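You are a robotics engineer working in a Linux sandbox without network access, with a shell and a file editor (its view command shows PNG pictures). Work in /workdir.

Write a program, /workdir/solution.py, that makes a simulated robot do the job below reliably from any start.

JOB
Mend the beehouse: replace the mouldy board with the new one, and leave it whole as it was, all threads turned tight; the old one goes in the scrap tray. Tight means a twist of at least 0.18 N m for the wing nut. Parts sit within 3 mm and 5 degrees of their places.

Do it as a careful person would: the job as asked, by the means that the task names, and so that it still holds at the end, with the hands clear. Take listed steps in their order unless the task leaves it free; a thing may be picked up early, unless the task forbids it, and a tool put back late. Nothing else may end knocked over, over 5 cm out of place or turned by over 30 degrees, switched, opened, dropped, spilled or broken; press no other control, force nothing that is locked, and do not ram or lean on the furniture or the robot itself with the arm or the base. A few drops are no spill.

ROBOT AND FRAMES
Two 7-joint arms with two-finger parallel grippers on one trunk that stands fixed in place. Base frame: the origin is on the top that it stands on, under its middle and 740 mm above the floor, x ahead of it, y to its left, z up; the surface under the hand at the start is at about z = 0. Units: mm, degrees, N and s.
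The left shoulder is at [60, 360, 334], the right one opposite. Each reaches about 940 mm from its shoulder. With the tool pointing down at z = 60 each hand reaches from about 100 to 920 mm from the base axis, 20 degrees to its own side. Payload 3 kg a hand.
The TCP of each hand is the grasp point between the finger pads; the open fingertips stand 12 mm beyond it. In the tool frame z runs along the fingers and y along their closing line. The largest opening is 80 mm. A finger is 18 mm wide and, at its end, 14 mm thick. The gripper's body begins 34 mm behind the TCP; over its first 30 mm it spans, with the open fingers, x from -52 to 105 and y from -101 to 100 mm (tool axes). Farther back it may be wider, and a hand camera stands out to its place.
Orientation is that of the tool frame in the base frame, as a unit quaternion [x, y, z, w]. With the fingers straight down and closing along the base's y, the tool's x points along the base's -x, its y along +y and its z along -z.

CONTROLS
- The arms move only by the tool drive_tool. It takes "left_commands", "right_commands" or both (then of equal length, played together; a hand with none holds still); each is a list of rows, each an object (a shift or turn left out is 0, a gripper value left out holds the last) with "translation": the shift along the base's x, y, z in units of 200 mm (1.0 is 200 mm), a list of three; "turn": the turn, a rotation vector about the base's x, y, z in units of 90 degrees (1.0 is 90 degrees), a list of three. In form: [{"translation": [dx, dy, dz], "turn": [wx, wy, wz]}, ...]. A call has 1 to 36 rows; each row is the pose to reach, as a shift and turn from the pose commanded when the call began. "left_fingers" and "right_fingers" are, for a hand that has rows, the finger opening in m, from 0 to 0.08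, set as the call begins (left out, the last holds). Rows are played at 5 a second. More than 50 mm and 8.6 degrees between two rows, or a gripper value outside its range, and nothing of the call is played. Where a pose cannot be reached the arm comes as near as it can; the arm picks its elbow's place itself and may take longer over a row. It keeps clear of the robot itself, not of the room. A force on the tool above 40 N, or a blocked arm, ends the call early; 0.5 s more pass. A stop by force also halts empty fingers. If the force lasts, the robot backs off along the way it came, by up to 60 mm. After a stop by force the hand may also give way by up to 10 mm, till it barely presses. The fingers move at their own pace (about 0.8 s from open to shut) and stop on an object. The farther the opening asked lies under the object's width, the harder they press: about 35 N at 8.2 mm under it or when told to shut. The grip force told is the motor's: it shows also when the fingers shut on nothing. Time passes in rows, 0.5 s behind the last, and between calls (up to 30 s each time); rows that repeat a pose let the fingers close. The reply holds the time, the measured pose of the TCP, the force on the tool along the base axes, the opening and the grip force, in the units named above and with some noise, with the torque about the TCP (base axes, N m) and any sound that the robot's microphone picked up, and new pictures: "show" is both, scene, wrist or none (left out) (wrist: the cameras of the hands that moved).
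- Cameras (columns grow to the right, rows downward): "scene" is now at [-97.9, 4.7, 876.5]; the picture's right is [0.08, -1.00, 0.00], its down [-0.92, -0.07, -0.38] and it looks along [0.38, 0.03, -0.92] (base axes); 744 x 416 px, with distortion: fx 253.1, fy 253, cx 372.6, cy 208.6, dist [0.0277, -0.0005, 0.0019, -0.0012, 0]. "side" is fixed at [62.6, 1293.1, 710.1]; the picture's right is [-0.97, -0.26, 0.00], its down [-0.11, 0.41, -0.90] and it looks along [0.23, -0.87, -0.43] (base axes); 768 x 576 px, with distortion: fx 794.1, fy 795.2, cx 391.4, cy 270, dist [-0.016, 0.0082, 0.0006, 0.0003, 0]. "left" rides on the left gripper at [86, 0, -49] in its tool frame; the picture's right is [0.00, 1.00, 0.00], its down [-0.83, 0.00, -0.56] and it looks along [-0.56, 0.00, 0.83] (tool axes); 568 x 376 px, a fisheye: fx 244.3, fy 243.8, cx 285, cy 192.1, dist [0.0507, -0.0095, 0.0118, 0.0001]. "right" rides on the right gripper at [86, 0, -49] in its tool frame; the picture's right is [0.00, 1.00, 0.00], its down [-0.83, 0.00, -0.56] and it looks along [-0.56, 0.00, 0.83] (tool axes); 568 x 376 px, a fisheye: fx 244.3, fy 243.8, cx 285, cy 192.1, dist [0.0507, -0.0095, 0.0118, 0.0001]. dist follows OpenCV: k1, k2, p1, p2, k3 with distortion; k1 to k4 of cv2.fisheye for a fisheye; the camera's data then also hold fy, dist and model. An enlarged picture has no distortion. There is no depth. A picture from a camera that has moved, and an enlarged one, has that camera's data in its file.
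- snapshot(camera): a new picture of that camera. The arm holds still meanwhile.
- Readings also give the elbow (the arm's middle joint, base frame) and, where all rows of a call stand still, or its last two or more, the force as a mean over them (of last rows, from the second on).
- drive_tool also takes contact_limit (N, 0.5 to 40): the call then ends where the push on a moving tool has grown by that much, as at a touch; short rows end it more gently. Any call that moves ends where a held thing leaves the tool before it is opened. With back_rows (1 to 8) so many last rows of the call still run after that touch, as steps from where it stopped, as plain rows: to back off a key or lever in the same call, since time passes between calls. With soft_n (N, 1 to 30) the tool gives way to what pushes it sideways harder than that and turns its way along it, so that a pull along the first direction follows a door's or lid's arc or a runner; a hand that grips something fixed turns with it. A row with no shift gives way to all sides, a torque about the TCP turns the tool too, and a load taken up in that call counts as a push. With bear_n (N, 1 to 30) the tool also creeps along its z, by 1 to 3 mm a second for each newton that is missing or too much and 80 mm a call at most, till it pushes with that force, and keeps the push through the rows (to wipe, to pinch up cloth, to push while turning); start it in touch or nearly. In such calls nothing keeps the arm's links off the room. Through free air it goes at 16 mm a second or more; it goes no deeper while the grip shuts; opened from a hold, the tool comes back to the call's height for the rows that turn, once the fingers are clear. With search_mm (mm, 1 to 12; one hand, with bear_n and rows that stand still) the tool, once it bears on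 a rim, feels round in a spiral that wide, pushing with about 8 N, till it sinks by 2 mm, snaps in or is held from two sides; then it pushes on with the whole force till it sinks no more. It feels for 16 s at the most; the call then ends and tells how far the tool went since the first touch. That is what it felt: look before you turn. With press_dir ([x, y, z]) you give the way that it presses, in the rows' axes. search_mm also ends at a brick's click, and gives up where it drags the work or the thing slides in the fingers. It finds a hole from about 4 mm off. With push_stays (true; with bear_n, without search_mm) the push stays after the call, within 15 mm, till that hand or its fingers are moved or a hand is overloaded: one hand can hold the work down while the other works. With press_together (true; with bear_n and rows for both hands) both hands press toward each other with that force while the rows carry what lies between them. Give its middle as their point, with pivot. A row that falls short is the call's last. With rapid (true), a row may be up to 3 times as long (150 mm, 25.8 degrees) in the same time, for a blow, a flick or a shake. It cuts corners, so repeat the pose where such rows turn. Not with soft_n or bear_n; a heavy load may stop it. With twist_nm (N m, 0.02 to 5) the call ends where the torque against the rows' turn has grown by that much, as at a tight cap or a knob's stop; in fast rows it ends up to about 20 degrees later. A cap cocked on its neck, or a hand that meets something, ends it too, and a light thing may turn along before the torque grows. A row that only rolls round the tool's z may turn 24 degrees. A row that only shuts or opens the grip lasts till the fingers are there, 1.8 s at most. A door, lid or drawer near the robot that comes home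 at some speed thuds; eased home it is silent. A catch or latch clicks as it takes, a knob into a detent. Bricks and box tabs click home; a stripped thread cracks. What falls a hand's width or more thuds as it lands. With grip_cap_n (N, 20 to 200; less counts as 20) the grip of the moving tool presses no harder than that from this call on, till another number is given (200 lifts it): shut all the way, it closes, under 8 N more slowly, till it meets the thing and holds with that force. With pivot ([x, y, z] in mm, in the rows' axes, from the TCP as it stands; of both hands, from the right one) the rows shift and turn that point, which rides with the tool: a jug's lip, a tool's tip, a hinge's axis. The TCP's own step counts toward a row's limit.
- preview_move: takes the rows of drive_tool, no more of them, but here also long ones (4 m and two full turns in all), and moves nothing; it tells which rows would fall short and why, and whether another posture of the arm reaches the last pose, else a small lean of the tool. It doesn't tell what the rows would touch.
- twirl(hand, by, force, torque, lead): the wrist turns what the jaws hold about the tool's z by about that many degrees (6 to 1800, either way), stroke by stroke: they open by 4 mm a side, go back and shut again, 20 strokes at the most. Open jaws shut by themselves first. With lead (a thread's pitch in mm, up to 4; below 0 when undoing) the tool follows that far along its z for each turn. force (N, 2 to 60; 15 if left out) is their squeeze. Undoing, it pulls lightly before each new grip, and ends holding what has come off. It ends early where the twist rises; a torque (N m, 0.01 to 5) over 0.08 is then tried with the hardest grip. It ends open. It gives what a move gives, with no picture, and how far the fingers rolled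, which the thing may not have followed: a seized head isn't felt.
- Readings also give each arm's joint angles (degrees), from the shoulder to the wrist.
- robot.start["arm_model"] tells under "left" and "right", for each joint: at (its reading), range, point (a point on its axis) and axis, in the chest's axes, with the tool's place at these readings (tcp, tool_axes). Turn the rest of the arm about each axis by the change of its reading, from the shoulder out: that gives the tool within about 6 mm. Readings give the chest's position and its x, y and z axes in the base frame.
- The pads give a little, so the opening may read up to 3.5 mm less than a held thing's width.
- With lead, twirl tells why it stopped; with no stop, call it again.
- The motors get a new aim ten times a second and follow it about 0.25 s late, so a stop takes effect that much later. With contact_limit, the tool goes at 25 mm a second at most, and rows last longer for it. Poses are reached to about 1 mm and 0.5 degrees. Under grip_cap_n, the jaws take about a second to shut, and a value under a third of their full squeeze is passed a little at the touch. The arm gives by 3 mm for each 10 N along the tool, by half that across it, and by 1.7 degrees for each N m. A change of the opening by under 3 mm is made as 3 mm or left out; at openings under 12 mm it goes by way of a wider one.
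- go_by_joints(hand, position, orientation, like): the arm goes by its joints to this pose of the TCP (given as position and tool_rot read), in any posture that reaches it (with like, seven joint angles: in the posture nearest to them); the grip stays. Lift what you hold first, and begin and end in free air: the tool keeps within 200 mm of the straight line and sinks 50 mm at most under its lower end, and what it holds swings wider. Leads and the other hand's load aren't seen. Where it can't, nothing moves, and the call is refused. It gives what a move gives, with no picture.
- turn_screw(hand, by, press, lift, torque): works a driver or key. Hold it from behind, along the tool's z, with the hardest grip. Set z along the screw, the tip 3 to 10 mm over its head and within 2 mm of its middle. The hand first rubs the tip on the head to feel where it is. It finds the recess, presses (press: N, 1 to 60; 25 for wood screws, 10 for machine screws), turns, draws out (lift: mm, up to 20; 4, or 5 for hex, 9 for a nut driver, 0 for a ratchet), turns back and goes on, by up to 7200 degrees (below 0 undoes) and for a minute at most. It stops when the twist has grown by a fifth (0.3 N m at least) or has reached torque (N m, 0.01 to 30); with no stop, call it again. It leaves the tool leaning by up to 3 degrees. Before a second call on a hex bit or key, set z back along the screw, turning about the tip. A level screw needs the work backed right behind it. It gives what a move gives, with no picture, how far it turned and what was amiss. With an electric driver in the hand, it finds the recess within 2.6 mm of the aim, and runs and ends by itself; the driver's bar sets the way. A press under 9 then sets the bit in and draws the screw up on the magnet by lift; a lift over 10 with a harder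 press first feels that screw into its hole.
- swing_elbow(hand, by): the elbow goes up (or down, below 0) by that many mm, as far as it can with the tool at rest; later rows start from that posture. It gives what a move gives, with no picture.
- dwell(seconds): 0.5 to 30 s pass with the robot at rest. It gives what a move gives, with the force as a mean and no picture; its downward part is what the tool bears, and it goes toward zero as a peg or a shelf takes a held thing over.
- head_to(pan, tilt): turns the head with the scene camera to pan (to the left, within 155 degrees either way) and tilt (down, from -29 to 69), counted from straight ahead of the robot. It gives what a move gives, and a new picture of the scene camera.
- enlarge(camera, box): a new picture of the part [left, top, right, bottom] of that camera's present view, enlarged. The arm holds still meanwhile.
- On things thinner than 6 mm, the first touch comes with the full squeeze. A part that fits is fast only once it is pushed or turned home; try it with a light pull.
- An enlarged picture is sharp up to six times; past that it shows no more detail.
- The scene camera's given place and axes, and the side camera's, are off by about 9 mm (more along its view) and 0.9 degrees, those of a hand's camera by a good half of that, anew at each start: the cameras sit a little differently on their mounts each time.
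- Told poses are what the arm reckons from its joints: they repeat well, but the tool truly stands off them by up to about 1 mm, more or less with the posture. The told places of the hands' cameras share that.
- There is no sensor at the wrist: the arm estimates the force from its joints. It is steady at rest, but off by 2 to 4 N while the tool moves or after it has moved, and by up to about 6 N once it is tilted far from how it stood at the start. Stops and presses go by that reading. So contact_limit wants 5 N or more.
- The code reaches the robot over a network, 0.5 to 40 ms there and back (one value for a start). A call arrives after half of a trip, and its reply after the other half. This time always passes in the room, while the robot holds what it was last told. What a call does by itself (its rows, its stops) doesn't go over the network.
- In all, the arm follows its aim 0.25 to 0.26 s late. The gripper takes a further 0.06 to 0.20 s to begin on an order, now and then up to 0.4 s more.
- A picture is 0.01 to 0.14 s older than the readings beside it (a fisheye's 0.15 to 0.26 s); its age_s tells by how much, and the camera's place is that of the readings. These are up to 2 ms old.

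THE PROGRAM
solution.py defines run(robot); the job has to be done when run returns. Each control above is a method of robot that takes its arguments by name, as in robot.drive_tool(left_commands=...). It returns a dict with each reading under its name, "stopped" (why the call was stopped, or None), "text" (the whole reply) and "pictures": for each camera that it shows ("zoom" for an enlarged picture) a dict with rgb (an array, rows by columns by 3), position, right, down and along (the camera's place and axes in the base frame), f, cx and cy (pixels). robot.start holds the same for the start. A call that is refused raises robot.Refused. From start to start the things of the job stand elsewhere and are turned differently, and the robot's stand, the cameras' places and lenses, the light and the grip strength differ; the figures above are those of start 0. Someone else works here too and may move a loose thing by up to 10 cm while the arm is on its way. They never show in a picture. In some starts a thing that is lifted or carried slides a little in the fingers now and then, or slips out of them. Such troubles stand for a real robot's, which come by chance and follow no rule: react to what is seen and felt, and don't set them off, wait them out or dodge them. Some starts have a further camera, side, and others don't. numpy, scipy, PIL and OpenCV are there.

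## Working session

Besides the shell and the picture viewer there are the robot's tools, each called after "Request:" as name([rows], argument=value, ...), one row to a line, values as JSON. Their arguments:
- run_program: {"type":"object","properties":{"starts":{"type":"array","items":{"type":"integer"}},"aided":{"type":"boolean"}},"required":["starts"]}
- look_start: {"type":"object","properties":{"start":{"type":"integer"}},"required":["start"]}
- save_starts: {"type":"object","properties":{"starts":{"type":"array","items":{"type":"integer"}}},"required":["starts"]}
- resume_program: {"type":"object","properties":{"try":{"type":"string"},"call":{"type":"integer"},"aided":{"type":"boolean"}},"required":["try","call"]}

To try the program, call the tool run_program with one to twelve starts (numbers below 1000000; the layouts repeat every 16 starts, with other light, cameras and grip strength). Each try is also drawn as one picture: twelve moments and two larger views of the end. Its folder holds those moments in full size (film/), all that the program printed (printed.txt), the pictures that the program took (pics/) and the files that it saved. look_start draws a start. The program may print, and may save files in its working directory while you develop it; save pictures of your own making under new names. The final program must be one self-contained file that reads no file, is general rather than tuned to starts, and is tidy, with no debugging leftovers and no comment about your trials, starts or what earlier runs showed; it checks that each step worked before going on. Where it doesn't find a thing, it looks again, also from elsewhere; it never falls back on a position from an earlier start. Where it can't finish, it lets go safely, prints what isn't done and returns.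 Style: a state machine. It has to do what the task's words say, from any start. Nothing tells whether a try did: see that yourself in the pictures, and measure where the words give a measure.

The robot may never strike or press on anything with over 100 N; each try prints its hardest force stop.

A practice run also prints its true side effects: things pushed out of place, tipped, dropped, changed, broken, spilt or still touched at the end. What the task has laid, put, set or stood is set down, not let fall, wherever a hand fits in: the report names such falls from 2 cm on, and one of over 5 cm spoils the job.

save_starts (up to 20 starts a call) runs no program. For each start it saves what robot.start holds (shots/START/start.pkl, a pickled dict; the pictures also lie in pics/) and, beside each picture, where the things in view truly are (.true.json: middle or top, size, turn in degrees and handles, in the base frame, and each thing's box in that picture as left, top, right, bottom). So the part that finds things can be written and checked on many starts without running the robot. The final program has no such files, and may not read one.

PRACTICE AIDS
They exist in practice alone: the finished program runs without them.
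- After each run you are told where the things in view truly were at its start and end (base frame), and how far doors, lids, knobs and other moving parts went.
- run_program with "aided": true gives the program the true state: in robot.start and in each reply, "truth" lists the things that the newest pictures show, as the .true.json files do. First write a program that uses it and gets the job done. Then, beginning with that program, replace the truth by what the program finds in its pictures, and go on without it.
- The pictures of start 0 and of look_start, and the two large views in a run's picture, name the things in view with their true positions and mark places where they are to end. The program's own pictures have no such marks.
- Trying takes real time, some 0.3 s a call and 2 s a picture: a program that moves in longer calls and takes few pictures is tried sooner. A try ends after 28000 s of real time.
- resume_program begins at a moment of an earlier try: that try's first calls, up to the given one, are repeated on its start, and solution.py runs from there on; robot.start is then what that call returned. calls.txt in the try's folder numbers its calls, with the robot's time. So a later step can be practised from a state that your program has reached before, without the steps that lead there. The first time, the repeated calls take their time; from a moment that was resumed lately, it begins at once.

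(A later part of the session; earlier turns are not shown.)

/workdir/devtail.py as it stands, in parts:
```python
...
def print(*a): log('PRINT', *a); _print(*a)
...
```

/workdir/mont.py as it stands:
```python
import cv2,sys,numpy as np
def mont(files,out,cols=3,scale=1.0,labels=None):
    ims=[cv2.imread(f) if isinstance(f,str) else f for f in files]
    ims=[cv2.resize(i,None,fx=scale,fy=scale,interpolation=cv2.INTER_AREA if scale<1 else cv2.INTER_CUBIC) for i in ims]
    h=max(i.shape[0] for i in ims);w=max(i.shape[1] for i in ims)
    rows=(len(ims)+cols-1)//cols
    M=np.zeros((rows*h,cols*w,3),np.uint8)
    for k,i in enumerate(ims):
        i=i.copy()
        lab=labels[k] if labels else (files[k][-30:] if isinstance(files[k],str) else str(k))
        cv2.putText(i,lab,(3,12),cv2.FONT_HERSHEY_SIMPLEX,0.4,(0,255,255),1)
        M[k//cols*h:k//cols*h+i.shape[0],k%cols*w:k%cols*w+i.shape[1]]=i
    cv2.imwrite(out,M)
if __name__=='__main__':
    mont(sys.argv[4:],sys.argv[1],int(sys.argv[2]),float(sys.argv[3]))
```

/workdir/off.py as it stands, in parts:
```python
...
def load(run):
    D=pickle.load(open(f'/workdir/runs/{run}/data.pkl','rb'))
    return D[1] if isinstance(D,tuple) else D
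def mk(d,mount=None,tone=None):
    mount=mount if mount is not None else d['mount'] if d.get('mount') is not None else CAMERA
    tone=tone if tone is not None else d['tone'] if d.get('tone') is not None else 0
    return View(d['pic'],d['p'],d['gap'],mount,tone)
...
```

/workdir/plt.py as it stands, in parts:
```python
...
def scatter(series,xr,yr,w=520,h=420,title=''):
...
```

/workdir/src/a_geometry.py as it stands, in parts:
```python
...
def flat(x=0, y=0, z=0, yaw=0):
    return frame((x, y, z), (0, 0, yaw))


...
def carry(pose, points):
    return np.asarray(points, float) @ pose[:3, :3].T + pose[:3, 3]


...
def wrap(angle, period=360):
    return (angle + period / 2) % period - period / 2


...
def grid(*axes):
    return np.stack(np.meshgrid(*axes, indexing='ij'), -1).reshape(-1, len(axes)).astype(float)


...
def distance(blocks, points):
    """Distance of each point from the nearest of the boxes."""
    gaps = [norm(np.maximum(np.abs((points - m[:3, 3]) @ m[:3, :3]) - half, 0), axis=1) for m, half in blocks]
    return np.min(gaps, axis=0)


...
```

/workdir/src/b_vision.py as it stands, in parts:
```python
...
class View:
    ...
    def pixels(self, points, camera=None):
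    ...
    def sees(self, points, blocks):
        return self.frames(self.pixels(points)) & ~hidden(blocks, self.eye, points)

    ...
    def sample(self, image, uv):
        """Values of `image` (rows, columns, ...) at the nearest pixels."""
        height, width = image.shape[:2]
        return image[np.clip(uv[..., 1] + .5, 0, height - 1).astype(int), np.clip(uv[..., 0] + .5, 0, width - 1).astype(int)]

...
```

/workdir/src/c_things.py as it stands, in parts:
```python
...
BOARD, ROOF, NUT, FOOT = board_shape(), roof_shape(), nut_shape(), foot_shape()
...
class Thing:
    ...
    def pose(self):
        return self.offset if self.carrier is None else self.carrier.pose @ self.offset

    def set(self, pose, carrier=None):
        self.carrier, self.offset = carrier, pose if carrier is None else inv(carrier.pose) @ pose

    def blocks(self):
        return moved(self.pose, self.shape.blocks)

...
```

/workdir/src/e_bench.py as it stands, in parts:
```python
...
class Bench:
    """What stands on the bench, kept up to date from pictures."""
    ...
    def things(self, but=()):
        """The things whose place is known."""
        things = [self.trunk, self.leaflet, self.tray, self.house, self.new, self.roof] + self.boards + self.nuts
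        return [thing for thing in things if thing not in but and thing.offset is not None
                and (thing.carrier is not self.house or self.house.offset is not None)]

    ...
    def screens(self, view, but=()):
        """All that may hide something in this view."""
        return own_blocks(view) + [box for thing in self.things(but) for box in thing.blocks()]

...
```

```bash
cd /workdir; cat src/g_nuts.py src/h_job.py; cat off.py; cat src/devtail.py 2>/dev/null || cat devtail.py
```

```text
# ---------------------------------------------------------------- wing nuts

PITCH, TIGHT = 1.0, .18


class Winder:
    """Turns a wing nut on its rod in strokes of the right wrist. The pads hold its hub, and the wings lie between them."""

    def __init__(self, hands, nut):
        self.arm, self.bench, self.nut = hands.right, hands.bench, nut
        hands.seize(self.arm, nut)

    @property
    def height(self):
        return self.nut.offset[2, 3]

    def roll(self, angle, rise, gap):
        arm, count = self.arm, int(np.ceil(abs(angle) / 23))
        rows = [raised(arm.aim @ flat(yaw=-angle * share), rise * share) for share in np.arange(1, count + 1) / count]
        arm.play([arm.aim] * (gap is not None) + rows + rows[-1:] * (count == 1), gap)

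    def turn(self, angle):
        """One stroke by up to this angle, anticlockwise above 0; with a new grip first if the wrist needs it."""
        way, grip_anew = np.sign(angle), None
        if 92 - way * self.arm.roll(self.arm.aim) < min(abs(angle), 30):
            self.roll(-180 * way, 0, OPENINGS[NUT])
            grip_anew = 0
        angle = way * min(abs(angle), 92 - way * self.arm.roll(self.arm.aim), 180)
        self.roll(angle, PITCH * angle / 360, grip_anew)
        self.nut.offset = raised(self.nut.offset @ flat(yaw=angle), PITCH * angle / 360)
        if abs(self.arm.gap - self.arm.width) > 4:
            raise Mishap(f'the fingers have lost the {self.nut.name}', self.nut)

    def turn_to(self, height):
        while abs(height - self.height) > .02:
            self.turn(360 * (height - self.height) / PITCH)

    def is_fast(self):
        """Whether the nut withstands a light pull."""
        arm = self.arm
        start, level = arm.aim, arm.pose[2, 3]
        arm.move(raised(start, 2.5), settle=1)
        fast = arm.pose[2, 3] - level < 1.4
        if fast:
            arm.move(start, settle=0)
        return fast

    def undo(self):
        self.turn_to(max(self.height, NUT_START - .5))
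        while self.is_fast():
            if self.height > NUT_START + 3:
                raise Mishap(f'the {self.nut.name} does not come off')
            self.turn(180)

    def start(self):
        """Presses the nut lightly on the rod and turns it. If the thread has not taken, turns it back and returns False."""
        arm = self.arm
        arm.move(raised(arm.aim, -1), settle=0)
        self.turn_to(self.height - 1.5 * PITCH)
        arm.move(raised(arm.aim, 1), settle=0)
        if self.is_fast():
            return True
        arm.move(raised(arm.aim, -2.5), settle=0)
        self.turn_to(self.height + 2 * PITCH)
        return False

    def house_turn(self):
        """Looks how far the house has turned clockwise with the nut since the last look."""
        house, view = self.bench.house, self.arm.look()
        before, rod = house.pose, frame(self.nut.pose[:3, 3])
        for turn in (0, -8):
            house.set(rod @ flat(yaw=turn) @ inv(rod) @ before)
            if self.bench.track(view, house, 4):
                return wrap(heading(before) - heading(house.pose))
        house.set(before)
        return 0

    def tighten(self):
        """Runs the nut down, then turns it in small steps until it stands fast. Returns the twist that it then bears.

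        The twist is felt only roughly; the sure sign is that the whole house begins to turn with the nut.
        """
        arm = self.arm
        idle, twists, turns = [arm.twist], [0], []
        while self.height > NUT_SEAT + 1.05 * PITCH:
            self.turn(360 * (NUT_SEAT + PITCH - self.height) / PITCH)
            idle.append(arm.twist)
        self.house_turn()
        while self.height > NUT_SEAT - 3 * PITCH:
            self.turn(-5 if np.mean(twists[-4:]) > .1 else -10)
            twists.append(arm.twist - np.mean(idle))
            turns.append(self.house_turn())
            if twists[-1] > .7 or sum(turns[-2:]) > 2:
                self.nut.offset = at_height(self.nut.offset, NUT_SEAT)
                return np.mean(twists[-2:])
        raise Mishap(f'the {self.nut.name} does not get tight', self.nut)
# ---------------------------------------------------------------- the job


class Job:
    """The state machine. Each state does one step, checks it, and returns the next state."""

    PATIENCE = 14

    def __init__(self, robot):
        self.bench = Bench()
        self.hands = Hands(robot, self.bench)
        self.origin = self.mouldy = None
        self.aside, self.tight, self.lost = [], [], []
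        self.state, self.interrupted, self.mishaps = self.survey, None, 0

    def run(self):
        while self.state:
            try:
                self.state = self.state()
            except (Mishap, self.hands.right.robot.Refused) as mishap:
                print('Mishap:', mishap)
                self.mishaps += 1
                self.note_lost(getattr(mishap, 'lost', None))
                if self.state != self.recover:
                    self.interrupted = self.state
                self.state = self.recover if self.mishaps <= self.PATIENCE else self.give_up

    def note_lost(self, thing):
        if thing and thing not in self.lost:
            self.lost.append(thing)

    def survey(self):
        hands, bench = self.hands, self.bench
        view = hands.find(bench.house)
        if not bench.spot(view, bench.leaflet):
            with suppress(Mishap):
                hands.find(bench.leaflet)
        for thing in (bench.tray, bench.new):
            if not bench.spot(view, thing):
                hands.find(thing)
        bench.note_bare(view)
        hands.view_house()
        self.origin = bench.house.pose
        return self.fetch

    def fetch(self):
        """Plans where the parts will lie, and brings the new board to the right hand if it can be gripped as yet."""
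        hands, bench = self.hands, self.bench
        parts = [bench.roof, bench.boards[-1], bench.boards[-2], *bench.nuts]
        if not hands.plan_grip(hands.right, bench.new)[1]:
            hands.reserve([bench.new] + parts)
            hands.relay(bench.new)
        hands.reserve(parts)
        return self.unscrew

    def unscrew(self):
        hands = self.hands
        nut = next((nut for nut in self.bench.nuts if nut.carrier is self.bench.house), None)
        if not nut:
            return self.unstack
        Winder(hands, nut).undo()
        hands.lift(hands.right, nut)
        hands.park(hands.right)
        return self.unscrew

    def unstack(self):
        hands, part = self.hands, self.bench.top()
        if part is self.bench.house:
            print('No board is mouldy.')
            return self.restack
        if part.shape is BOARD and not part.colours and self.bench.examine(hands.view_house(), part):
            self.mouldy = part
        if part not in self.aside:
            self.aside.append(part)
        if part is self.mouldy:
            self.aside[-1], self.bench.new.home = self.bench.new, part.home
            return self.scrap
        hands.take(hands.right, part)
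        hands.park(hands.right)
        return self.unstack

    def scrap(self):
        hands, bench = self.hands, self.bench
        if self.mouldy.carrier is not bench.tray:
            hands.pick_up(self.mouldy)
            yaws = sorted((0, 180), key=lambda yaw: abs(hands.right.roll(bench.tray.pose @ flat(yaw=yaw) @ inv(self.mouldy.offset))))
            hands.set_down(hands.right, [flat(z=TRAY_FLOOR, yaw=yaw) for yaw in yaws], bench.tray)
        if bench.top() is not bench.house:
            bench.examine(hands.view_house(), bench.top())
        return self.restack

    def restack(self):
        part = next((part for part in reversed(self.aside) if part.carrier is not self.bench.house), None)
        if not part:
            return self.fasten
        self.mount(part)
        return self.restack

    def mount(self, part):
        self.hands.pick_up(part)
        if not self.hands.thread():
            raise Mishap(f'the {part.name} does not go on the rods as it is held')

    def fasten(self):
        hands = self.hands
        nut = next((nut for nut in self.bench.nuts if nut not in self.tight), None)
        if not nut:
            return self.square
        if nut.carrier is not self.bench.house:
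            self.mount(nut)
        winder = Winder(hands, nut)
        if winder.height > NUT_START - PITCH and not winder.start():
            hands.lift(hands.right, nut)
            raise Mishap(f'the thread of the {nut.name} does not take')
        twist = winder.tighten()
        hands.let_go(hands.right, nut, HOVER)
        print(f'The {nut.name} bears {twist:.2f} N m.')
        if twist < TIGHT:
            raise Mishap(f'the house turns before the {nut.name} is tight')
        self.tight.append(nut)
        return self.fasten

    def square(self):
        """Takes the house by its ridge and puts it back, if tightening has shifted it."""
        hands, arm, house = self.hands, self.hands.right, self.bench.house
        for _ in range(3):
            hands.view_house()
            if close(house.pose, self.origin, 1.2, 1) or apart(house.pose, self.origin) > 25:
                break
            shift = self.origin @ inv(house.pose)
            hands.seize(arm, self.bench.roof)
            arm.move(raised(arm.aim, 6), raised(shift @ arm.aim, 6), shift @ arm.aim, pace=2, turn=2)
            house.set(self.origin)
            hands.let_go(arm, self.bench.roof, CRUISE - 20 - arm.aim[2, 3])
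        return self.inspect

    def inspect(self):
        if self.mouldy:
            self.hands.find(self.mouldy)
            if self.mouldy.carrier is not self.bench.tray:
                return self.scrap
        self.hands.use(self.hands.right)
        self.hands.travel(self.hands.right, self.hands.right.rest)
        print('Done.')

    def recover(self):
        """Frees the hands, finds again what was lost, and goes back to the state that was interrupted."""
        hands, bench = self.hands, self.bench
        if hands.working:
            self.note_lost(hands.clear(hands.working))
        while self.lost:
            thing = self.lost[0]
            if thing.shape in HOLDS and thing.offset is not None:
                hands.trace(thing)
            else:
                hands.find(thing)
            self.lost.pop(0)
        return self.interrupted

    def give_up(self):
        hands, bench = self.hands, self.bench
        for arm in (hands.right, hands.left):
            with suppress(Mishap, arm.robot.Refused):
                hands.clear(arm)
                hands.travel(arm, arm.rest)
        undone = [f'the {part.name} is not on the rods' for part in {bench.new, *self.aside} if part.carrier is not bench.house]
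        undone += [f'the {nut.name} is not known to be tight' for nut in bench.nuts if nut not in self.tight]
        if not self.mouldy or self.mouldy.carrier is not bench.tray:
            undone.append('the mouldy board is not in the tray')
        print('Not done:', '; '.join(undone) or 'the last check')


def run(robot):
    Job(robot).run()
import glob,pickle,sys,time
for f in sorted(glob.glob('/workdir/src/[a-h]_*.py')): exec(compile(open(f).read(),f,'exec'))
from mont import mont
np.set_printoptions(precision=2,suppress=True,linewidth=190)
def load(run):
    D=pickle.load(open(f'/workdir/runs/{run}/data.pkl','rb'))
    return D[1] if isinstance(D,tuple) else D
def mk(d,mount=None,tone=None):
    mount=mount if mount is not None else d['mount'] if d.get('mount') is not None else CAMERA
    tone=tone if tone is not None else d['tone'] if d.get('tone') is not None else 0
    return View(d['pic'],d['p'],d['gap'],mount,tone)
def tones(D):
    T={}
    for d in D:
        if d['side'] not in T and d['mount'] is not None and d['pic'].get('model')=='fisheye' and d['p'][2]>300: T[d['side']]=d['tone'] if d.get('tone') is not None else bench_tone(mk(d,tone=0))
    for d in D:
        if d.get('tone') is None: d['tone']=T.get(d['side'],T['right'])
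    return D
def draw(v,E,scale=1,im=None,col=(255,255,0),camera=None):
    if im is None: im=cv2.resize(v.picture['rgb'][...,::-1].copy(),None,fx=scale,fy=scale,interpolation=cv2.INTER_CUBIC)
    for u in v.pixels(E[:,:3],camera):
        if np.abs(u).max()<3000: cv2.circle(im,(int(((u[0]+.5)*scale-.5)*16),int(((u[1]+.5)*scale-.5)*16)),12,col,-1,cv2.LINE_AA,4)
    return im
def ortho(v,pose,hx,hy,res=.25,tick=10):
    g=grid(steps(hy,res)[::-1],steps(hx,res))[:,::-1]; n=len(steps(hy,res))
    uv=v.pixels(carry(pose,np.c_[g,0*g[:,0]])).reshape(n,-1,2).astype(np.float32)
    im=cv2.remap(v.picture['rgb'][...,::-1].copy(),uv,None,cv2.INTER_CUBIC)
    im=(255*(im/255)**.7).astype(np.uint8)
    for x in np.arange(-(hx//tick)*tick,hx,tick):
        for y in np.arange(-(hy//tick)*tick,hy,tick):
            cv2.drawMarker(im,(round((x+hx)/res),round((hy-y)/res)),(255,255,0) if x and y else (0,0,255),cv2.MARKER_CROSS,3)
    return im
sh=lambda n:NUT if 'nut' in n else ROOF if n=='roof' else FOOT if n=='beehouse' else TRAY if 'tray' in n else BOARD if 'board' in n else LEAFLET if 'leaf' in n else TRUNK
TN={'board 6':'orange','board 5':'green','roof':'nest roof','board 4':'mouldy','board 3':'red','beehouse':'slate','near wing nut':'wing','far wing nut':'wing'}
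def okay(d,n,tol=3):
    W=dict(d['world'])
    if n not in W: return False
    t=[t for t in d['truth'] or [] if t['name'].startswith(TN.get(n,n))]
    return any(norm(np.array(q.get('centre',q.get('top'))[:2])-W[n][:2,3])<tol for q in t)
class FakeRobot:
    def preview_move(s,**k): return {'text':''}
    class Refused(Exception): pass
    def go_by_joints(s,**k): raise s.Refused()
def job(run,call):
    G=globals()
    class U(pickle.Unpickler):
        def persistent_load(s,k): return FakeRobot() if k=='robot' else G[k]
    J=U(open(f'/workdir/runs/{run}/job_{call}.pkl','rb')).load(); return J,J.bench,J.hands
P=lambda p:f'({p[0,3]:.0f},{p[1,3]:.0f},{p[2,3]:.0f} y{heading(p):.0f} t{np.degrees(np.arccos(np.clip(abs(p[2,2]),0,1))):.0f})'
def world(d):
    """A Bench as logged with this view."""
    b=Bench(); W=dict(d['world']); C={'board 6':[(.52,-.41,0)],'board 5':[(-.68,-.35,0)],'board 3':[(.72,.02,0)]}
    for t in [b.leaflet,b.tray,b.house,b.new,b.roof]+b.boards+b.nuts:
        if t.name in W: t.set(W[t.name]); t.colours=C.get(t.name,t.colours)
    for t in [b.new,b.roof]+b.boards+b.nuts:
        if t.offset is not None and b.house.offset is not None and apart(t.pose,b.house.pose)<50 and t.pose[2,3]<160: t.set(t.pose,b.house)
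    return b


# ================================================================ development harness (not part of the final program)
import pickle, traceback, time as _time, sys as _sys, types as _types
np.set_printoptions(precision=1, suppress=True, linewidth=200)
_LOG = open('log.txt', 'w', buffering=1)
_print = print
def log(*a): _print(*a, file=_LOG)
def print(*a): log('PRINT', *a); _print(*a)
_KEYS = ('t:', 'left_', 'right_', 'chest', 'head', 'stop')
_f = lambda v, n=1: ' '.join(f'{x:.{n}f}' for x in v)
_P = lambda p: f'[{_f(p[:3, 3])} {heading(p):.1f}]'
_S = dict(calls=0, views=[], truth={}, job=None)

class Proxy:
    def __init__(s, robot): s._r = robot; s.start = robot.start; s.Refused = robot.Refused
    def __getattr__(s, name):
        if name.startswith('_'): raise AttributeError(name)
        def call(**kw):
            o = getattr(s._r, name)(**kw); _S['calls'] += 1
            for t in o.get('truth') or []: _S['truth'][t['name'] + (str(round(t['centre'][0] / 40)) if 0 else '')] = t
            _S['last'] = o.get('truth') or _S.get('last')
            if name == 'preview_move' and 'fall short' in o['text']: log('   preview', o['text'][:330].replace('\n', ' '))
            if name == 'go_by_joints': log(f"#{_S['calls']} fold", o['left_joint angles'])
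            if name == 'drive_tool':
                side = 'left' if 'left_commands' in kw else 'right'
                g = lambda k: o[f'{side}_{k}']
                extra = ' / '.join(l for l in o['text'].split('\n') if not l.startswith(_KEYS) and 'joints allow' not in l)
                log(f"#{_S['calls']} {o['t']} {side[0]} n{len(kw[side + '_commands'])} [{_f(g('position'))}] {heading(frame(turn=Rotation.from_quat(g('tool_rot')).as_rotvec(degrees=True))):.0f} F[{_f(g('contact_force'), 0)}] T{g('torque')[2]:.2f} g{g('finger_gap')} j[{_f(g('joint angles'), 0)}]", (o['stopped'] or '').replace('stopped in ', '').replace(' hand): the force on the tool', '')[:50], extra[:200])
            return o
        return call

def _true(thing):
    key = {'beehouse': 'slate', 'roof': 'nest roof', 'board 4': 'mouldy', 'board 5': 'green', 'board 6': 'orange', 'board 3': 'red'}.get(thing.name, 'wing' if 'nut' in thing.name else thing.name)
    c = [t for t in _S.get('last') or [] if t['name'].startswith(key)]
    if not c or thing.offset is None: return ''
    t = min(c, key=lambda t: norm(np.array(t.get('centre', t.get('top')))[:2] - thing.pose[:2, 3]))
    mid = carry(thing.pose, (0, 0, thing.shape.height / 2)); e = mid - t.get('centre', t.get('top'))
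    return f"err[{_f(e)} {wrap(heading(thing.pose) - t['yaw'] - (0 if 'nut' in thing.name else 90), 360 if thing.shape is BOARD else 180):.1f}] tilt{t.get('tilt')}"

def _wrap(owner, name, after=None, before=None):
    f = owner[name] if isinstance(owner, dict) else getattr(owner, name)
    def g(*a, **k):
        if before: before(*a, **k)
        r = f(*a, **k)
        if after: after(r, *a, **k)
        return r
    g.__name__ = name
    if isinstance(owner, dict): owner[name] = g
    else: setattr(owner, name, g)

def _view(v, arm, box=None):
    _S['views'].append(dict(tag=str(_S['calls']), side=arm.side, pic=v.picture, p=v.tool[:3, 3], gap=v.gap, mount=arm.mount, tone=arm.tone, truth=_S.get('last'), call=_S['calls'],
                            world=[(t.name, t.pose) for t in _S['job'].bench.things()]))
    log(f"   look {len(_S['views']) - 1} #{_S['calls']}")
_G = globals()
_wrap(Arm, 'look', _view)
_wrap(_G, 'align', lambda r, *a: _S.__setitem__('share', r[1]))
_wrap(_G, 'seek', lambda r, *a: log('   seek', r[0] is not None and _P(r[0]), round(float(r[1]), 2)))
_wrap(_G, 'closed_end', lambda r, *a: log('   end', round(float(r), 2)))
_wrap(_G, 'mount_from_fingers', lambda r, *a: log('   mount', r[0][:3, 3] - CAMERA[:3, 3], round(r[1], 2)))
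_wrap(_G, 'fit_in_hand', lambda r, v, sh, p, reach: log('   fit', (inv(p) @ r[0])[:3, 3], turn_of(inv(p) @ r[0]), round(r[1], 2)))
_wrap(Bench, 'match', lambda r, *a: _S.setdefault('shares', []).append(f'{r:.2f}'))
_wrap(Bench, 'track', lambda r, b, v, t, *a: log('   track', t.name, r, ','.join(_S.pop('shares', [])), _P(t.pose), _true(t)))
_wrap(Bench, 'on_rod', lambda r, b, v, p: log('   rod', (r - p)[:2, 3], round(_S['share'], 2)))
_wrap(Bench, 'examine', lambda r, b, v, t: log('   examine', t.name, r, np.round(t.colours, 2).tolist()))
_wrap(Hands, 'check_hold', lambda r, h, arm: log('   hold', arm.held.name, arm.held.offset[:3, 3], _true(arm.held)))
_wrap(Hands, 'reserve', lambda r, h, p: log('   reserved', *[t.name + _P(p) for t, p in h.bench.reserved.items()]))
_wrap(Hands, 'lower', lambda r, *a: log('   lower', round(r, 1)))
_wrap(Winder, 'is_fast', lambda r, w: log('   fast', r, round(w.height, 2)))
_wrap(_G, 'fit_outline', lambda r, s, sh, st, fr: log('   outline', len(s), _P(r[0]), f'tilt{tilt(r[0]):.0f} {r[1]:.2f}'))
_wrap(Bench, 'patches', lambda r, *a: log('   patches', *[p[:2] for p in r]))
_wrap(Bench, 'pin_down', lambda r, b, v, t, p: log('   PIN', t.name, r, _P(t.pose), f'tilt{tilt(t.pose):.0f}', _true(t)))
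if DROP:
    def _arm_drop(h, arm, part, *a):
        r = _S.setdefault('rng', np.random.default_rng(int(abs(arm.robot.start['right_position'][0] * 10 + arm.robot.start['left_position'][1] * 1000)) + len(DROP)))
        _S['fuse'] = None
        if _S.setdefault('drops', 0) < DROP[0] and r.random() < DROP[1 + (part.shape is not NUT)] and _S['job'].state.__name__ != 'recover':
            _S['fuse'] = int(r.integers(8, 34)); _S['drops'] += 1
    _wrap(Hands, 'lift', before=_arm_drop)
    _play = Arm.play
    def _dropping(arm, rows, gap=None, **lim):
        n = _S.get('fuse')
        if n is None or not arm.held or lim: return _play(arm, rows, gap, **lim)
        if n >= len(rows) - 1:
            _S['fuse'] = max(n - len(rows), 0); return _play(arm, rows, gap)
        _S['fuse'] = None; _S['job'].mishaps -= 1
        if n: _play(arm, rows[:n])
        if arm.held.bottom() > ROD_TOP + 15 and arm.held.shape is not NUT: arm.move(arm.aim @ frame(turn=(0, _S['rng'].uniform(-10, 10), 0)), settle=0)
        _print('DROP', arm.held.name, _P(arm.held.pose)); log('DROP', arm.held.name, _P(arm.held.pose))
        _play(arm, [arm.aim] * 3, 80); _play(arm, [raised(arm.aim, 12)] * 2); _play(arm, [arm.aim] * 2, 0)
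        raise Mishap('dropped on purpose')
    Arm.play = _dropping
for _n in ('find', 'trace', 'locate', 'relay', 'clear', 'seize', 'set_down', 'thread', 'drag', 'view_house'):
    _wrap(Hands, _n, before=lambda h, *a, _n=_n, **k: log('>', _n, *[getattr(x, 'name', None) or getattr(x, 'side', '') for x in a]))

class _Pick(pickle.Pickler):
    def persistent_id(s, o):
        if isinstance(o, Proxy): return 'robot'
        for k in ('BOARD', 'ROOF', 'NUT', 'FOOT', 'TRAY', 'LEAFLET', 'TRUNK', 'Job', 'Bench', 'Hands', 'Arm', 'Thing', 'Mishap'):
            if o is _G[k]: return k
def _load(path, robot):
    class U(pickle.Unpickler):
        def persistent_load(s, k): return robot if k == 'robot' else _G[k]
    return U(open(path, 'rb')).load()
def _state(job, *a, _n=None):
    log(f"== {_n} at call {_S['calls']}")
    try: _Pick(open(f"job_{_S['calls']}.pkl", 'wb')).dump(job)
    except Exception as e: log('no pickle', e)
for _n in ('survey', 'fetch', 'unscrew', 'unstack', 'scrap', 'restack', 'fasten', 'square', 'inspect', 'recover'):
    _wrap(Job, _n, before=partial(_state, _n=_n))

def run(robot):
    robot = Proxy(robot)
    try:
        job = _load(RESUME, robot) if RESUME else Job(robot)
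        if RESUME: _S['calls'] = int(RESUME.split('_')[-1][:-4])
        _S['job'] = job
        Job.PATIENCE = LIMIT
        if STOP: setattr(Job, STOP, lambda self: None)
        job.run()
    except Exception:
        log(traceback.format_exc()); _print(traceback.format_exc()[-600:])
    finally:
        pickle.dump(_S['views'], open('data.pkl', 'wb')); _print('\n' * 3)
```

```bash
cd /workdir; ls runs | tr '\n' ' '; echo; ls shots | tr '\n' ' '; echo; ls *.py | tr '\n' ' '; cat t26.py; cat mont.py
```

```text
002_start0 003_start0 004_start0 005_start0 006_start12 006_start2 006_start6 006_start7 007_start0 008_start11 008_start13 008_start14 008_start4 008_start5 008_start9 009_start1 009_start13 009_start2 009_start5 010_start1 010_start11 010_start13 010_start5 011_start11 012_start11 013_start0 013_start12 013_start4 013_start9 014_start9 015_start1 015_start11 015_start13 015_start9 016_start1 016_start11 016_start13 016_start9 017_start9 018_start9 019_start1 019_start11 019_start15 019_start6 019_start9 020_start1 021_start16 021_start17 021_start18 021_start19 021_start20 021_start21 021_start23 021_start24 021_start25 021_start26 021_start28 021_start30 022_start17 022_start20 022_start30 023_start16 023_start17 023_start20 023_start21 023_start22 023_start24 023_start29 023_start30 
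0 1 10 11 12 13 14 15 2 3 4 5 6 7 8 9 
build.py core.py dev.py devtail.py e.py e1.py exp1.py mont.py off.py plt.py solution.py sub.py sumry.py t1.py t10.py t11.py t12.py t13.py t14.py t15.py t16.py t17.py t18.py t19.py t2.py t20.py t21.py t22.py t23.py t24.py t25.py t26.py t27.py t28.py t29.py t3.py t30.py t31.py t32.py t33.py t34.py t35.py t36.py t37.py t38.py t4.py t5.py t6.py t7.py t8.py t9.py tq.py vis.py x1.py x2.py x2_solution.py x3.py from off import *
def pics(items,cols=3,scale=1):
    ims=[]
    for r,k in items:
        im=cv2.resize(load(r)[k]['pic']['rgb'][...,::-1].copy(),None,fx=scale,fy=scale); cv2.putText(im,f'{r[9:]}:{k}',(5,20),0,.6,(255,255,255),2); ims.append(im)
    while len(ims)%cols: ims.append(ims[0]*0)
    cv2.imwrite('v/a.png',np.vstack([np.hstack(ims[i:i+cols]) for i in range(0,len(ims),cols)]))
if __name__=='__main__': pics([(a.split(':')[0] if '_' in a else sys.argv[1]+'_start'+a.split(':')[0],int(a.split(':')[1])) for a in sys.argv[2:]])
import cv2,sys,numpy as np
def mont(files,out,cols=3,scale=1.0,labels=None):
    ims=[cv2.imread(f) if isinstance(f,str) else f for f in files]
    ims=[cv2.resize(i,None,fx=scale,fy=scale,interpolation=cv2.INTER_AREA if scale<1 else cv2.INTER_CUBIC) for i in ims]
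    h=max(i.shape[0] for i in ims);w=max(i.shape[1] for i in ims)
    rows=(len(ims)+cols-1)//cols
    M=np.zeros((rows*h,cols*w,3),np.uint8)
    for k,i in enumerate(ims):
        i=i.copy()
        lab=labels[k] if labels else (files[k][-30:] if isinstance(files[k],str) else str(k))
        cv2.putText(i,lab,(3,12),cv2.FONT_HERSHEY_SIMPLEX,0.4,(0,255,255),1)
        M[k//cols*h:k//cols*h+i.shape[0],k%cols*w:k%cols*w+i.shape[1]]=i
    cv2.imwrite(out,M)
if __name__=='__main__':
    mont(sys.argv[4:],sys.argv[1],int(sys.argv[2]),float(sys.argv[3]))
```

```bash
cd /workdir; cat > t40.py <<'E'
from off import *
runs=[r for r in sorted(glob.glob('runs/0[12]*')) if r[5:8] in('019','021','023')]
S={}
for r in runs:
    r=r[5:]
    try: D=load(r)
    except Exception as e: print(r,e); continue
    st=int(r.split('start')[1])
    f=[(k,d) for k,d in enumerate(D[:8]) if d['pic'].get('model')=='fisheye' and d['p'][2]>300 and d['side']=='right']
    print(r,[(k,d['p'].round().tolist()) for k,d in f])
    S[st]=(r,[d for k,d in f],D[:12])
pickle.dump(S,open('surv.pkl','wb'))
E
python t40.py
```

```text
019_start1 [(1, [260.0, 1.0, 401.0])]
019_start11 [(1, [260.0, -1.0, 400.0])]
019_start15 [(1, [260.0, -0.0, 401.0])]
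019_start6 [(1, [260.0, 0.0, 400.0])]
019_start9 [(1, [260.0, 0.0, 401.0])]
021_start16 [(1, [259.0, -0.0, 400.0]), (2, [261.0, 0.0, 400.0])]
021_start17 [(1, [260.0, -0.0, 400.0])]
021_start18 [(1, [259.0, 0.0, 400.0])]
021_start19 [(1, [260.0, -0.0, 400.0])]
021_start20 [(1, [260.0, -0.0, 400.0]), (2, [261.0, 0.0, 400.0])]
021_start21 [(1, [260.0, 0.0, 401.0])]
021_start23 [(1, [260.0, 0.0, 400.0])]
021_start24 [(1, [260.0, -0.0, 400.0])]
021_start25 [(1, [260.0, -0.0, 400.0])]
021_start26 [(1, [260.0, -0.0, 400.0]), (2, [260.0, -0.0, 400.0]), (5, [330.0, -201.0, 330.0])]
021_start28 [(1, [260.0, 0.0, 400.0])]
021_start30 [(1, [260.0, -0.0, 401.0])]
023_start16 [(1, [330.0, -200.0, 330.0]), (2, [259.0, -0.0, 400.0]), (3, [260.0, 0.0, 400.0]), (7, [330.0, -201.0, 330.0])]
023_start17 [(1, [330.0, -200.0, 330.0]), (2, [260.0, -0.0, 400.0]), (7, [192.0, 138.0, 330.0])]
023_start20 [(1, [330.0, -200.0, 330.0]), (2, [259.0, 0.0, 400.0])]
023_start21 [(1, [330.0, -200.0, 330.0]), (2, [260.0, -0.0, 400.0])]
023_start22 [(1, [330.0, -200.0, 329.0]), (2, [260.0, -0.0, 400.0])]
023_start24 [(1, [330.0, -200.0, 330.0]), (2, [260.0, 1.0, 400.0])]
023_start29 [(1, [330.0, -200.0, 330.0]), (2, [259.0, 1.0, 401.0])]
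023_start30 [(1, [330.0, -200.0, 330.0]), (2, [259.0, 0.0, 400.0])]
```

```bash
cd /workdir; cat > t41.py <<'E'
from off import *
S=pickle.load(open('surv.pkl','rb'))
ims=[];labs=[]
for st,(r,f,D) in sorted(S.items()):
    d=[d for d in f if abs(d['p'][2]-400)<5][0]
    ims.append(d['pic']['rgb'][...,::-1].copy()); labs.append(r)
mont(ims,'v/a.png',4,.82,labs)
E
python t41.py
```

```text
(no output)
```

View /workdir/v/a.png

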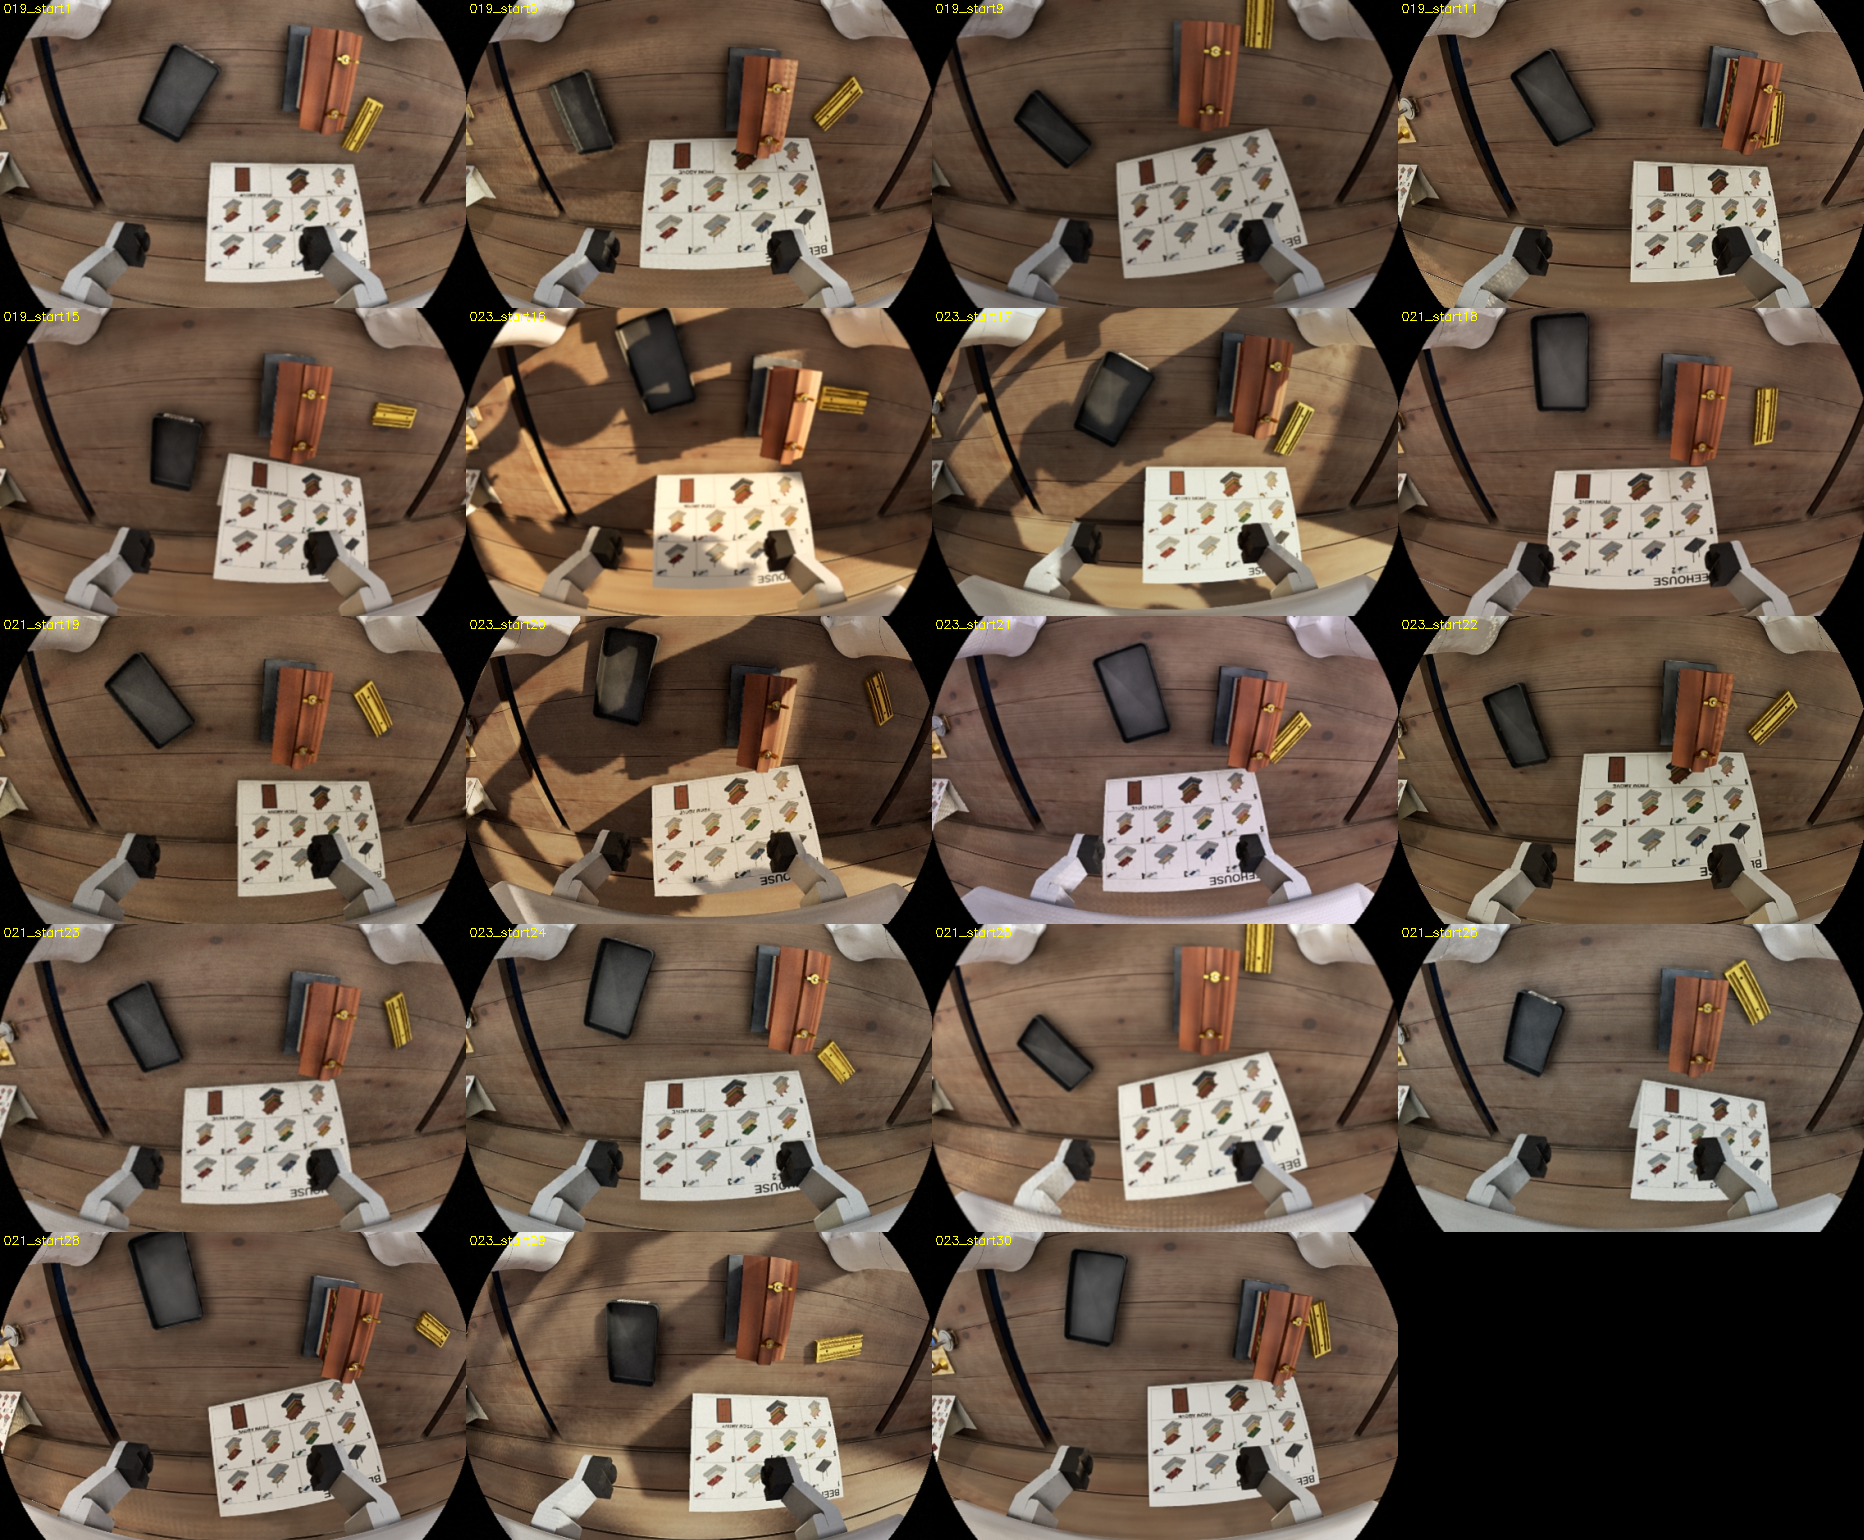

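```bash
cd /workdir; cat plt.py; cat > t42.py <<'E'
from off import *
S=pickle.load(open('surv.pkl','rb'))
def tpose(d,key):
    t=[t for t in d['truth'] if t['name'].startswith(key)][0]
    return t
d=S[16][1][1]
for t in d['truth']: print({k:v for k,v in t.items() if k in('name','centre','top','yaw','size')})
E
python t42.py
```

```text
import cv2,numpy as np
def scatter(series,xr,yr,w=520,h=420,title=''):
    im=np.full((h,w,3),255,np.uint8)
    f=lambda x,y:(int((x-xr[0])/(xr[1]-xr[0])*(w-1)),int((yr[1]-y)/(yr[1]-yr[0])*(h-1)))
    for x in np.linspace(*xr,6): cv2.line(im,f(x,yr[0]),f(x,yr[1]),(220,220,220)); cv2.putText(im,f'{x:.2f}',(f(x,0)[0]-15,h-4),0,.4,(0,0,0))
    for y in np.linspace(*yr,6): cv2.line(im,f(xr[0],y),f(xr[1],y),(220,220,220)); cv2.putText(im,f'{y:.2f}',(2,f(0,y)[1]+4),0,.4,(0,0,0))
    for X,Y,c in series:
        for x,y in zip(X,Y): cv2.circle(im,f(x,y),1,c,-1)
    cv2.putText(im,title,(60,18),0,.55,(0,0,0)); return im
{'name': 'blue nest board', 'centre': [285.0, 170.0, 30.0], 'size': [58.0, 150.0, 16.0], 'yaw': -90.0}
{'name': 'white nest board', 'centre': [285.0, 170.0, 46.0], 'size': [58.0, 150.0, 16.0], 'yaw': -90.0}
{'name': 'red nest board', 'centre': [285.0, 170.0, 62.0], 'size': [58.0, 150.0, 16.0], 'yaw': -90.0}
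{'name': 'new board', 'centre': [267.0, 373.0, 8.0], 'size': [58.0, 150.0, 16.0], 'yaw': -178.0}
{'name': 'green nest board', 'centre': [285.0, 170.0, 94.0], 'size': [58.0, 150.0, 16.0], 'yaw': -90.0}
{'name': 'orange nest board', 'centre': [285.0, 170.0, 110.0], 'size': [58.0, 150.0, 16.0], 'yaw': -90.0}
{'name': 'nest roof', 'centre': [285.0, 170.0, 133.0], 'size': [92.0, 176.0, 30.0], 'yaw': -90.0}
{'name': 'wing nut', 'centre': [240.0, 170.0, 158.0], 'size': [36.0, 15.0, 20.0], 'yaw': -90.0}
{'name': 'wing nut', 'centre': [330.0, 170.0, 158.0], 'size': [36.0, 15.0, 20.0], 'yaw': -90.0}
{'name': 'mouldy board', 'centre': [285.0, 170.0, 78.0], 'size': [58.0, 150.0, 16.0], 'yaw': -90.0}
{'name': 'scrap tray', 'top': [208.0, -84.0, 4.0], 'size': [110.0, 200.0], 'yaw': -75.0}
{'name': 'scrap tray', 'centre': [208.0, -84.0, 14.0], 'size': [120.0, 210.0, 28.0], 'yaw': -75.0}
{'name': 'slate foot', 'centre': [285.0, 170.0, 81.0], 'size': [110.0, 190.0, 161.0], 'yaw': -90.0}
```

```bash
cd /workdir; cat >> off.py <<'E'
def truebench(d):
    b=Bench(); T=d['truth']
    g=lambda k:[t for t in T if t['name'].startswith(k) and 'centre' in t]
    def put(th,k):
        if g(k): t=g(k)[0]; th.set(flat(*t['centre'][:2],0,wrap(t['yaw']+90,360 if th.shape is BOARD else 180)))
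    put(b.house,'slate'); put(b.tray,'scrap'); put(b.new,'new'); put(b.leaflet,'leaf')
    if b.leaflet.offset is None:
        W=dict(d['world'])
    return b
E
cat > t42.py <<'E'
from off import *
from plt import scatter
S=pickle.load(open('surv.pkl','rb'))
ims=[]
for st in (16,17,20,29,21,6):
    r,f,D=S[st]; d=[d for d in f if abs(d['p'][2]-400)<5][0]
    v=mk(d,tone=0); b=truebench(d); W=dict(D[-1]['world']); b.leaflet.set(W['leaflet'])
    ser=[]
    def tin(p,own):
        p=p[v.sees(p,b.screens(v,own))]; return v.sample(v.tints,v.pixels(p))
    bench=grid(np.arange(100,700,8),np.arange(-400,500,8),[0]); bench=bench[distance([x for t in b.things() for x in t.blocks()],bench)>15]
    L=[(tin(bench,[]),(170,170,170))]
    for t,c in ((b.tray,(0,0,0)),(b.roof,(0,0,255)),(b.new,(0,190,220)),(b.leaflet,(255,0,0))):
        x,y=(148,210) if t is b.leaflet else t.shape.half
        L.append((tin(carry(t.pose@t.shape.face,grid(np.linspace(-.9,.9,25)*x,np.linspace(-.85,.85,15)*y,[0])),[t]+b.nuts),c))
    ims.append(scatter([(t[:,0],t[:,1],c) for t,c in L],(-.25,1.0),(-1.5,.5),600,330,title=f'{st} rg vs bg'))
    ims.append(scatter([(t[:,0],t[:,2],c) for t,c in L],(-.25,1.0),(-3,1),600,330,title=f'{st} rg vs light'))
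    ims.append(scatter([(t[:,1],t[:,2],c) for t,c in L],(-1.5,.5),(-3,1),600,330,title=f'{st} bg vs light'))
cv2.imwrite('v/a.png',np.vstack([np.hstack(ims[i:i+3]) for i in range(0,len(ims),3)]))
E
python t42.py
```

```text
Traceback (most recent call last):
  File "/workdir/t42.py", line 15, in <module>
    L.append((tin(carry(t.pose@t.shape.face,grid(np.linspace(-.9,.9,25)*x,np.linspace(-.85,.85,15)*y,[0])),[t]+b.nuts),c))
                        ~~~~~~^~~~~~~~~~~~~
ValueError: matmul: Input operand 0 does not have enough dimensions (has 0, gufunc core with signature (n?,k),(k,m?)->(n?,m?) requires 1)
```

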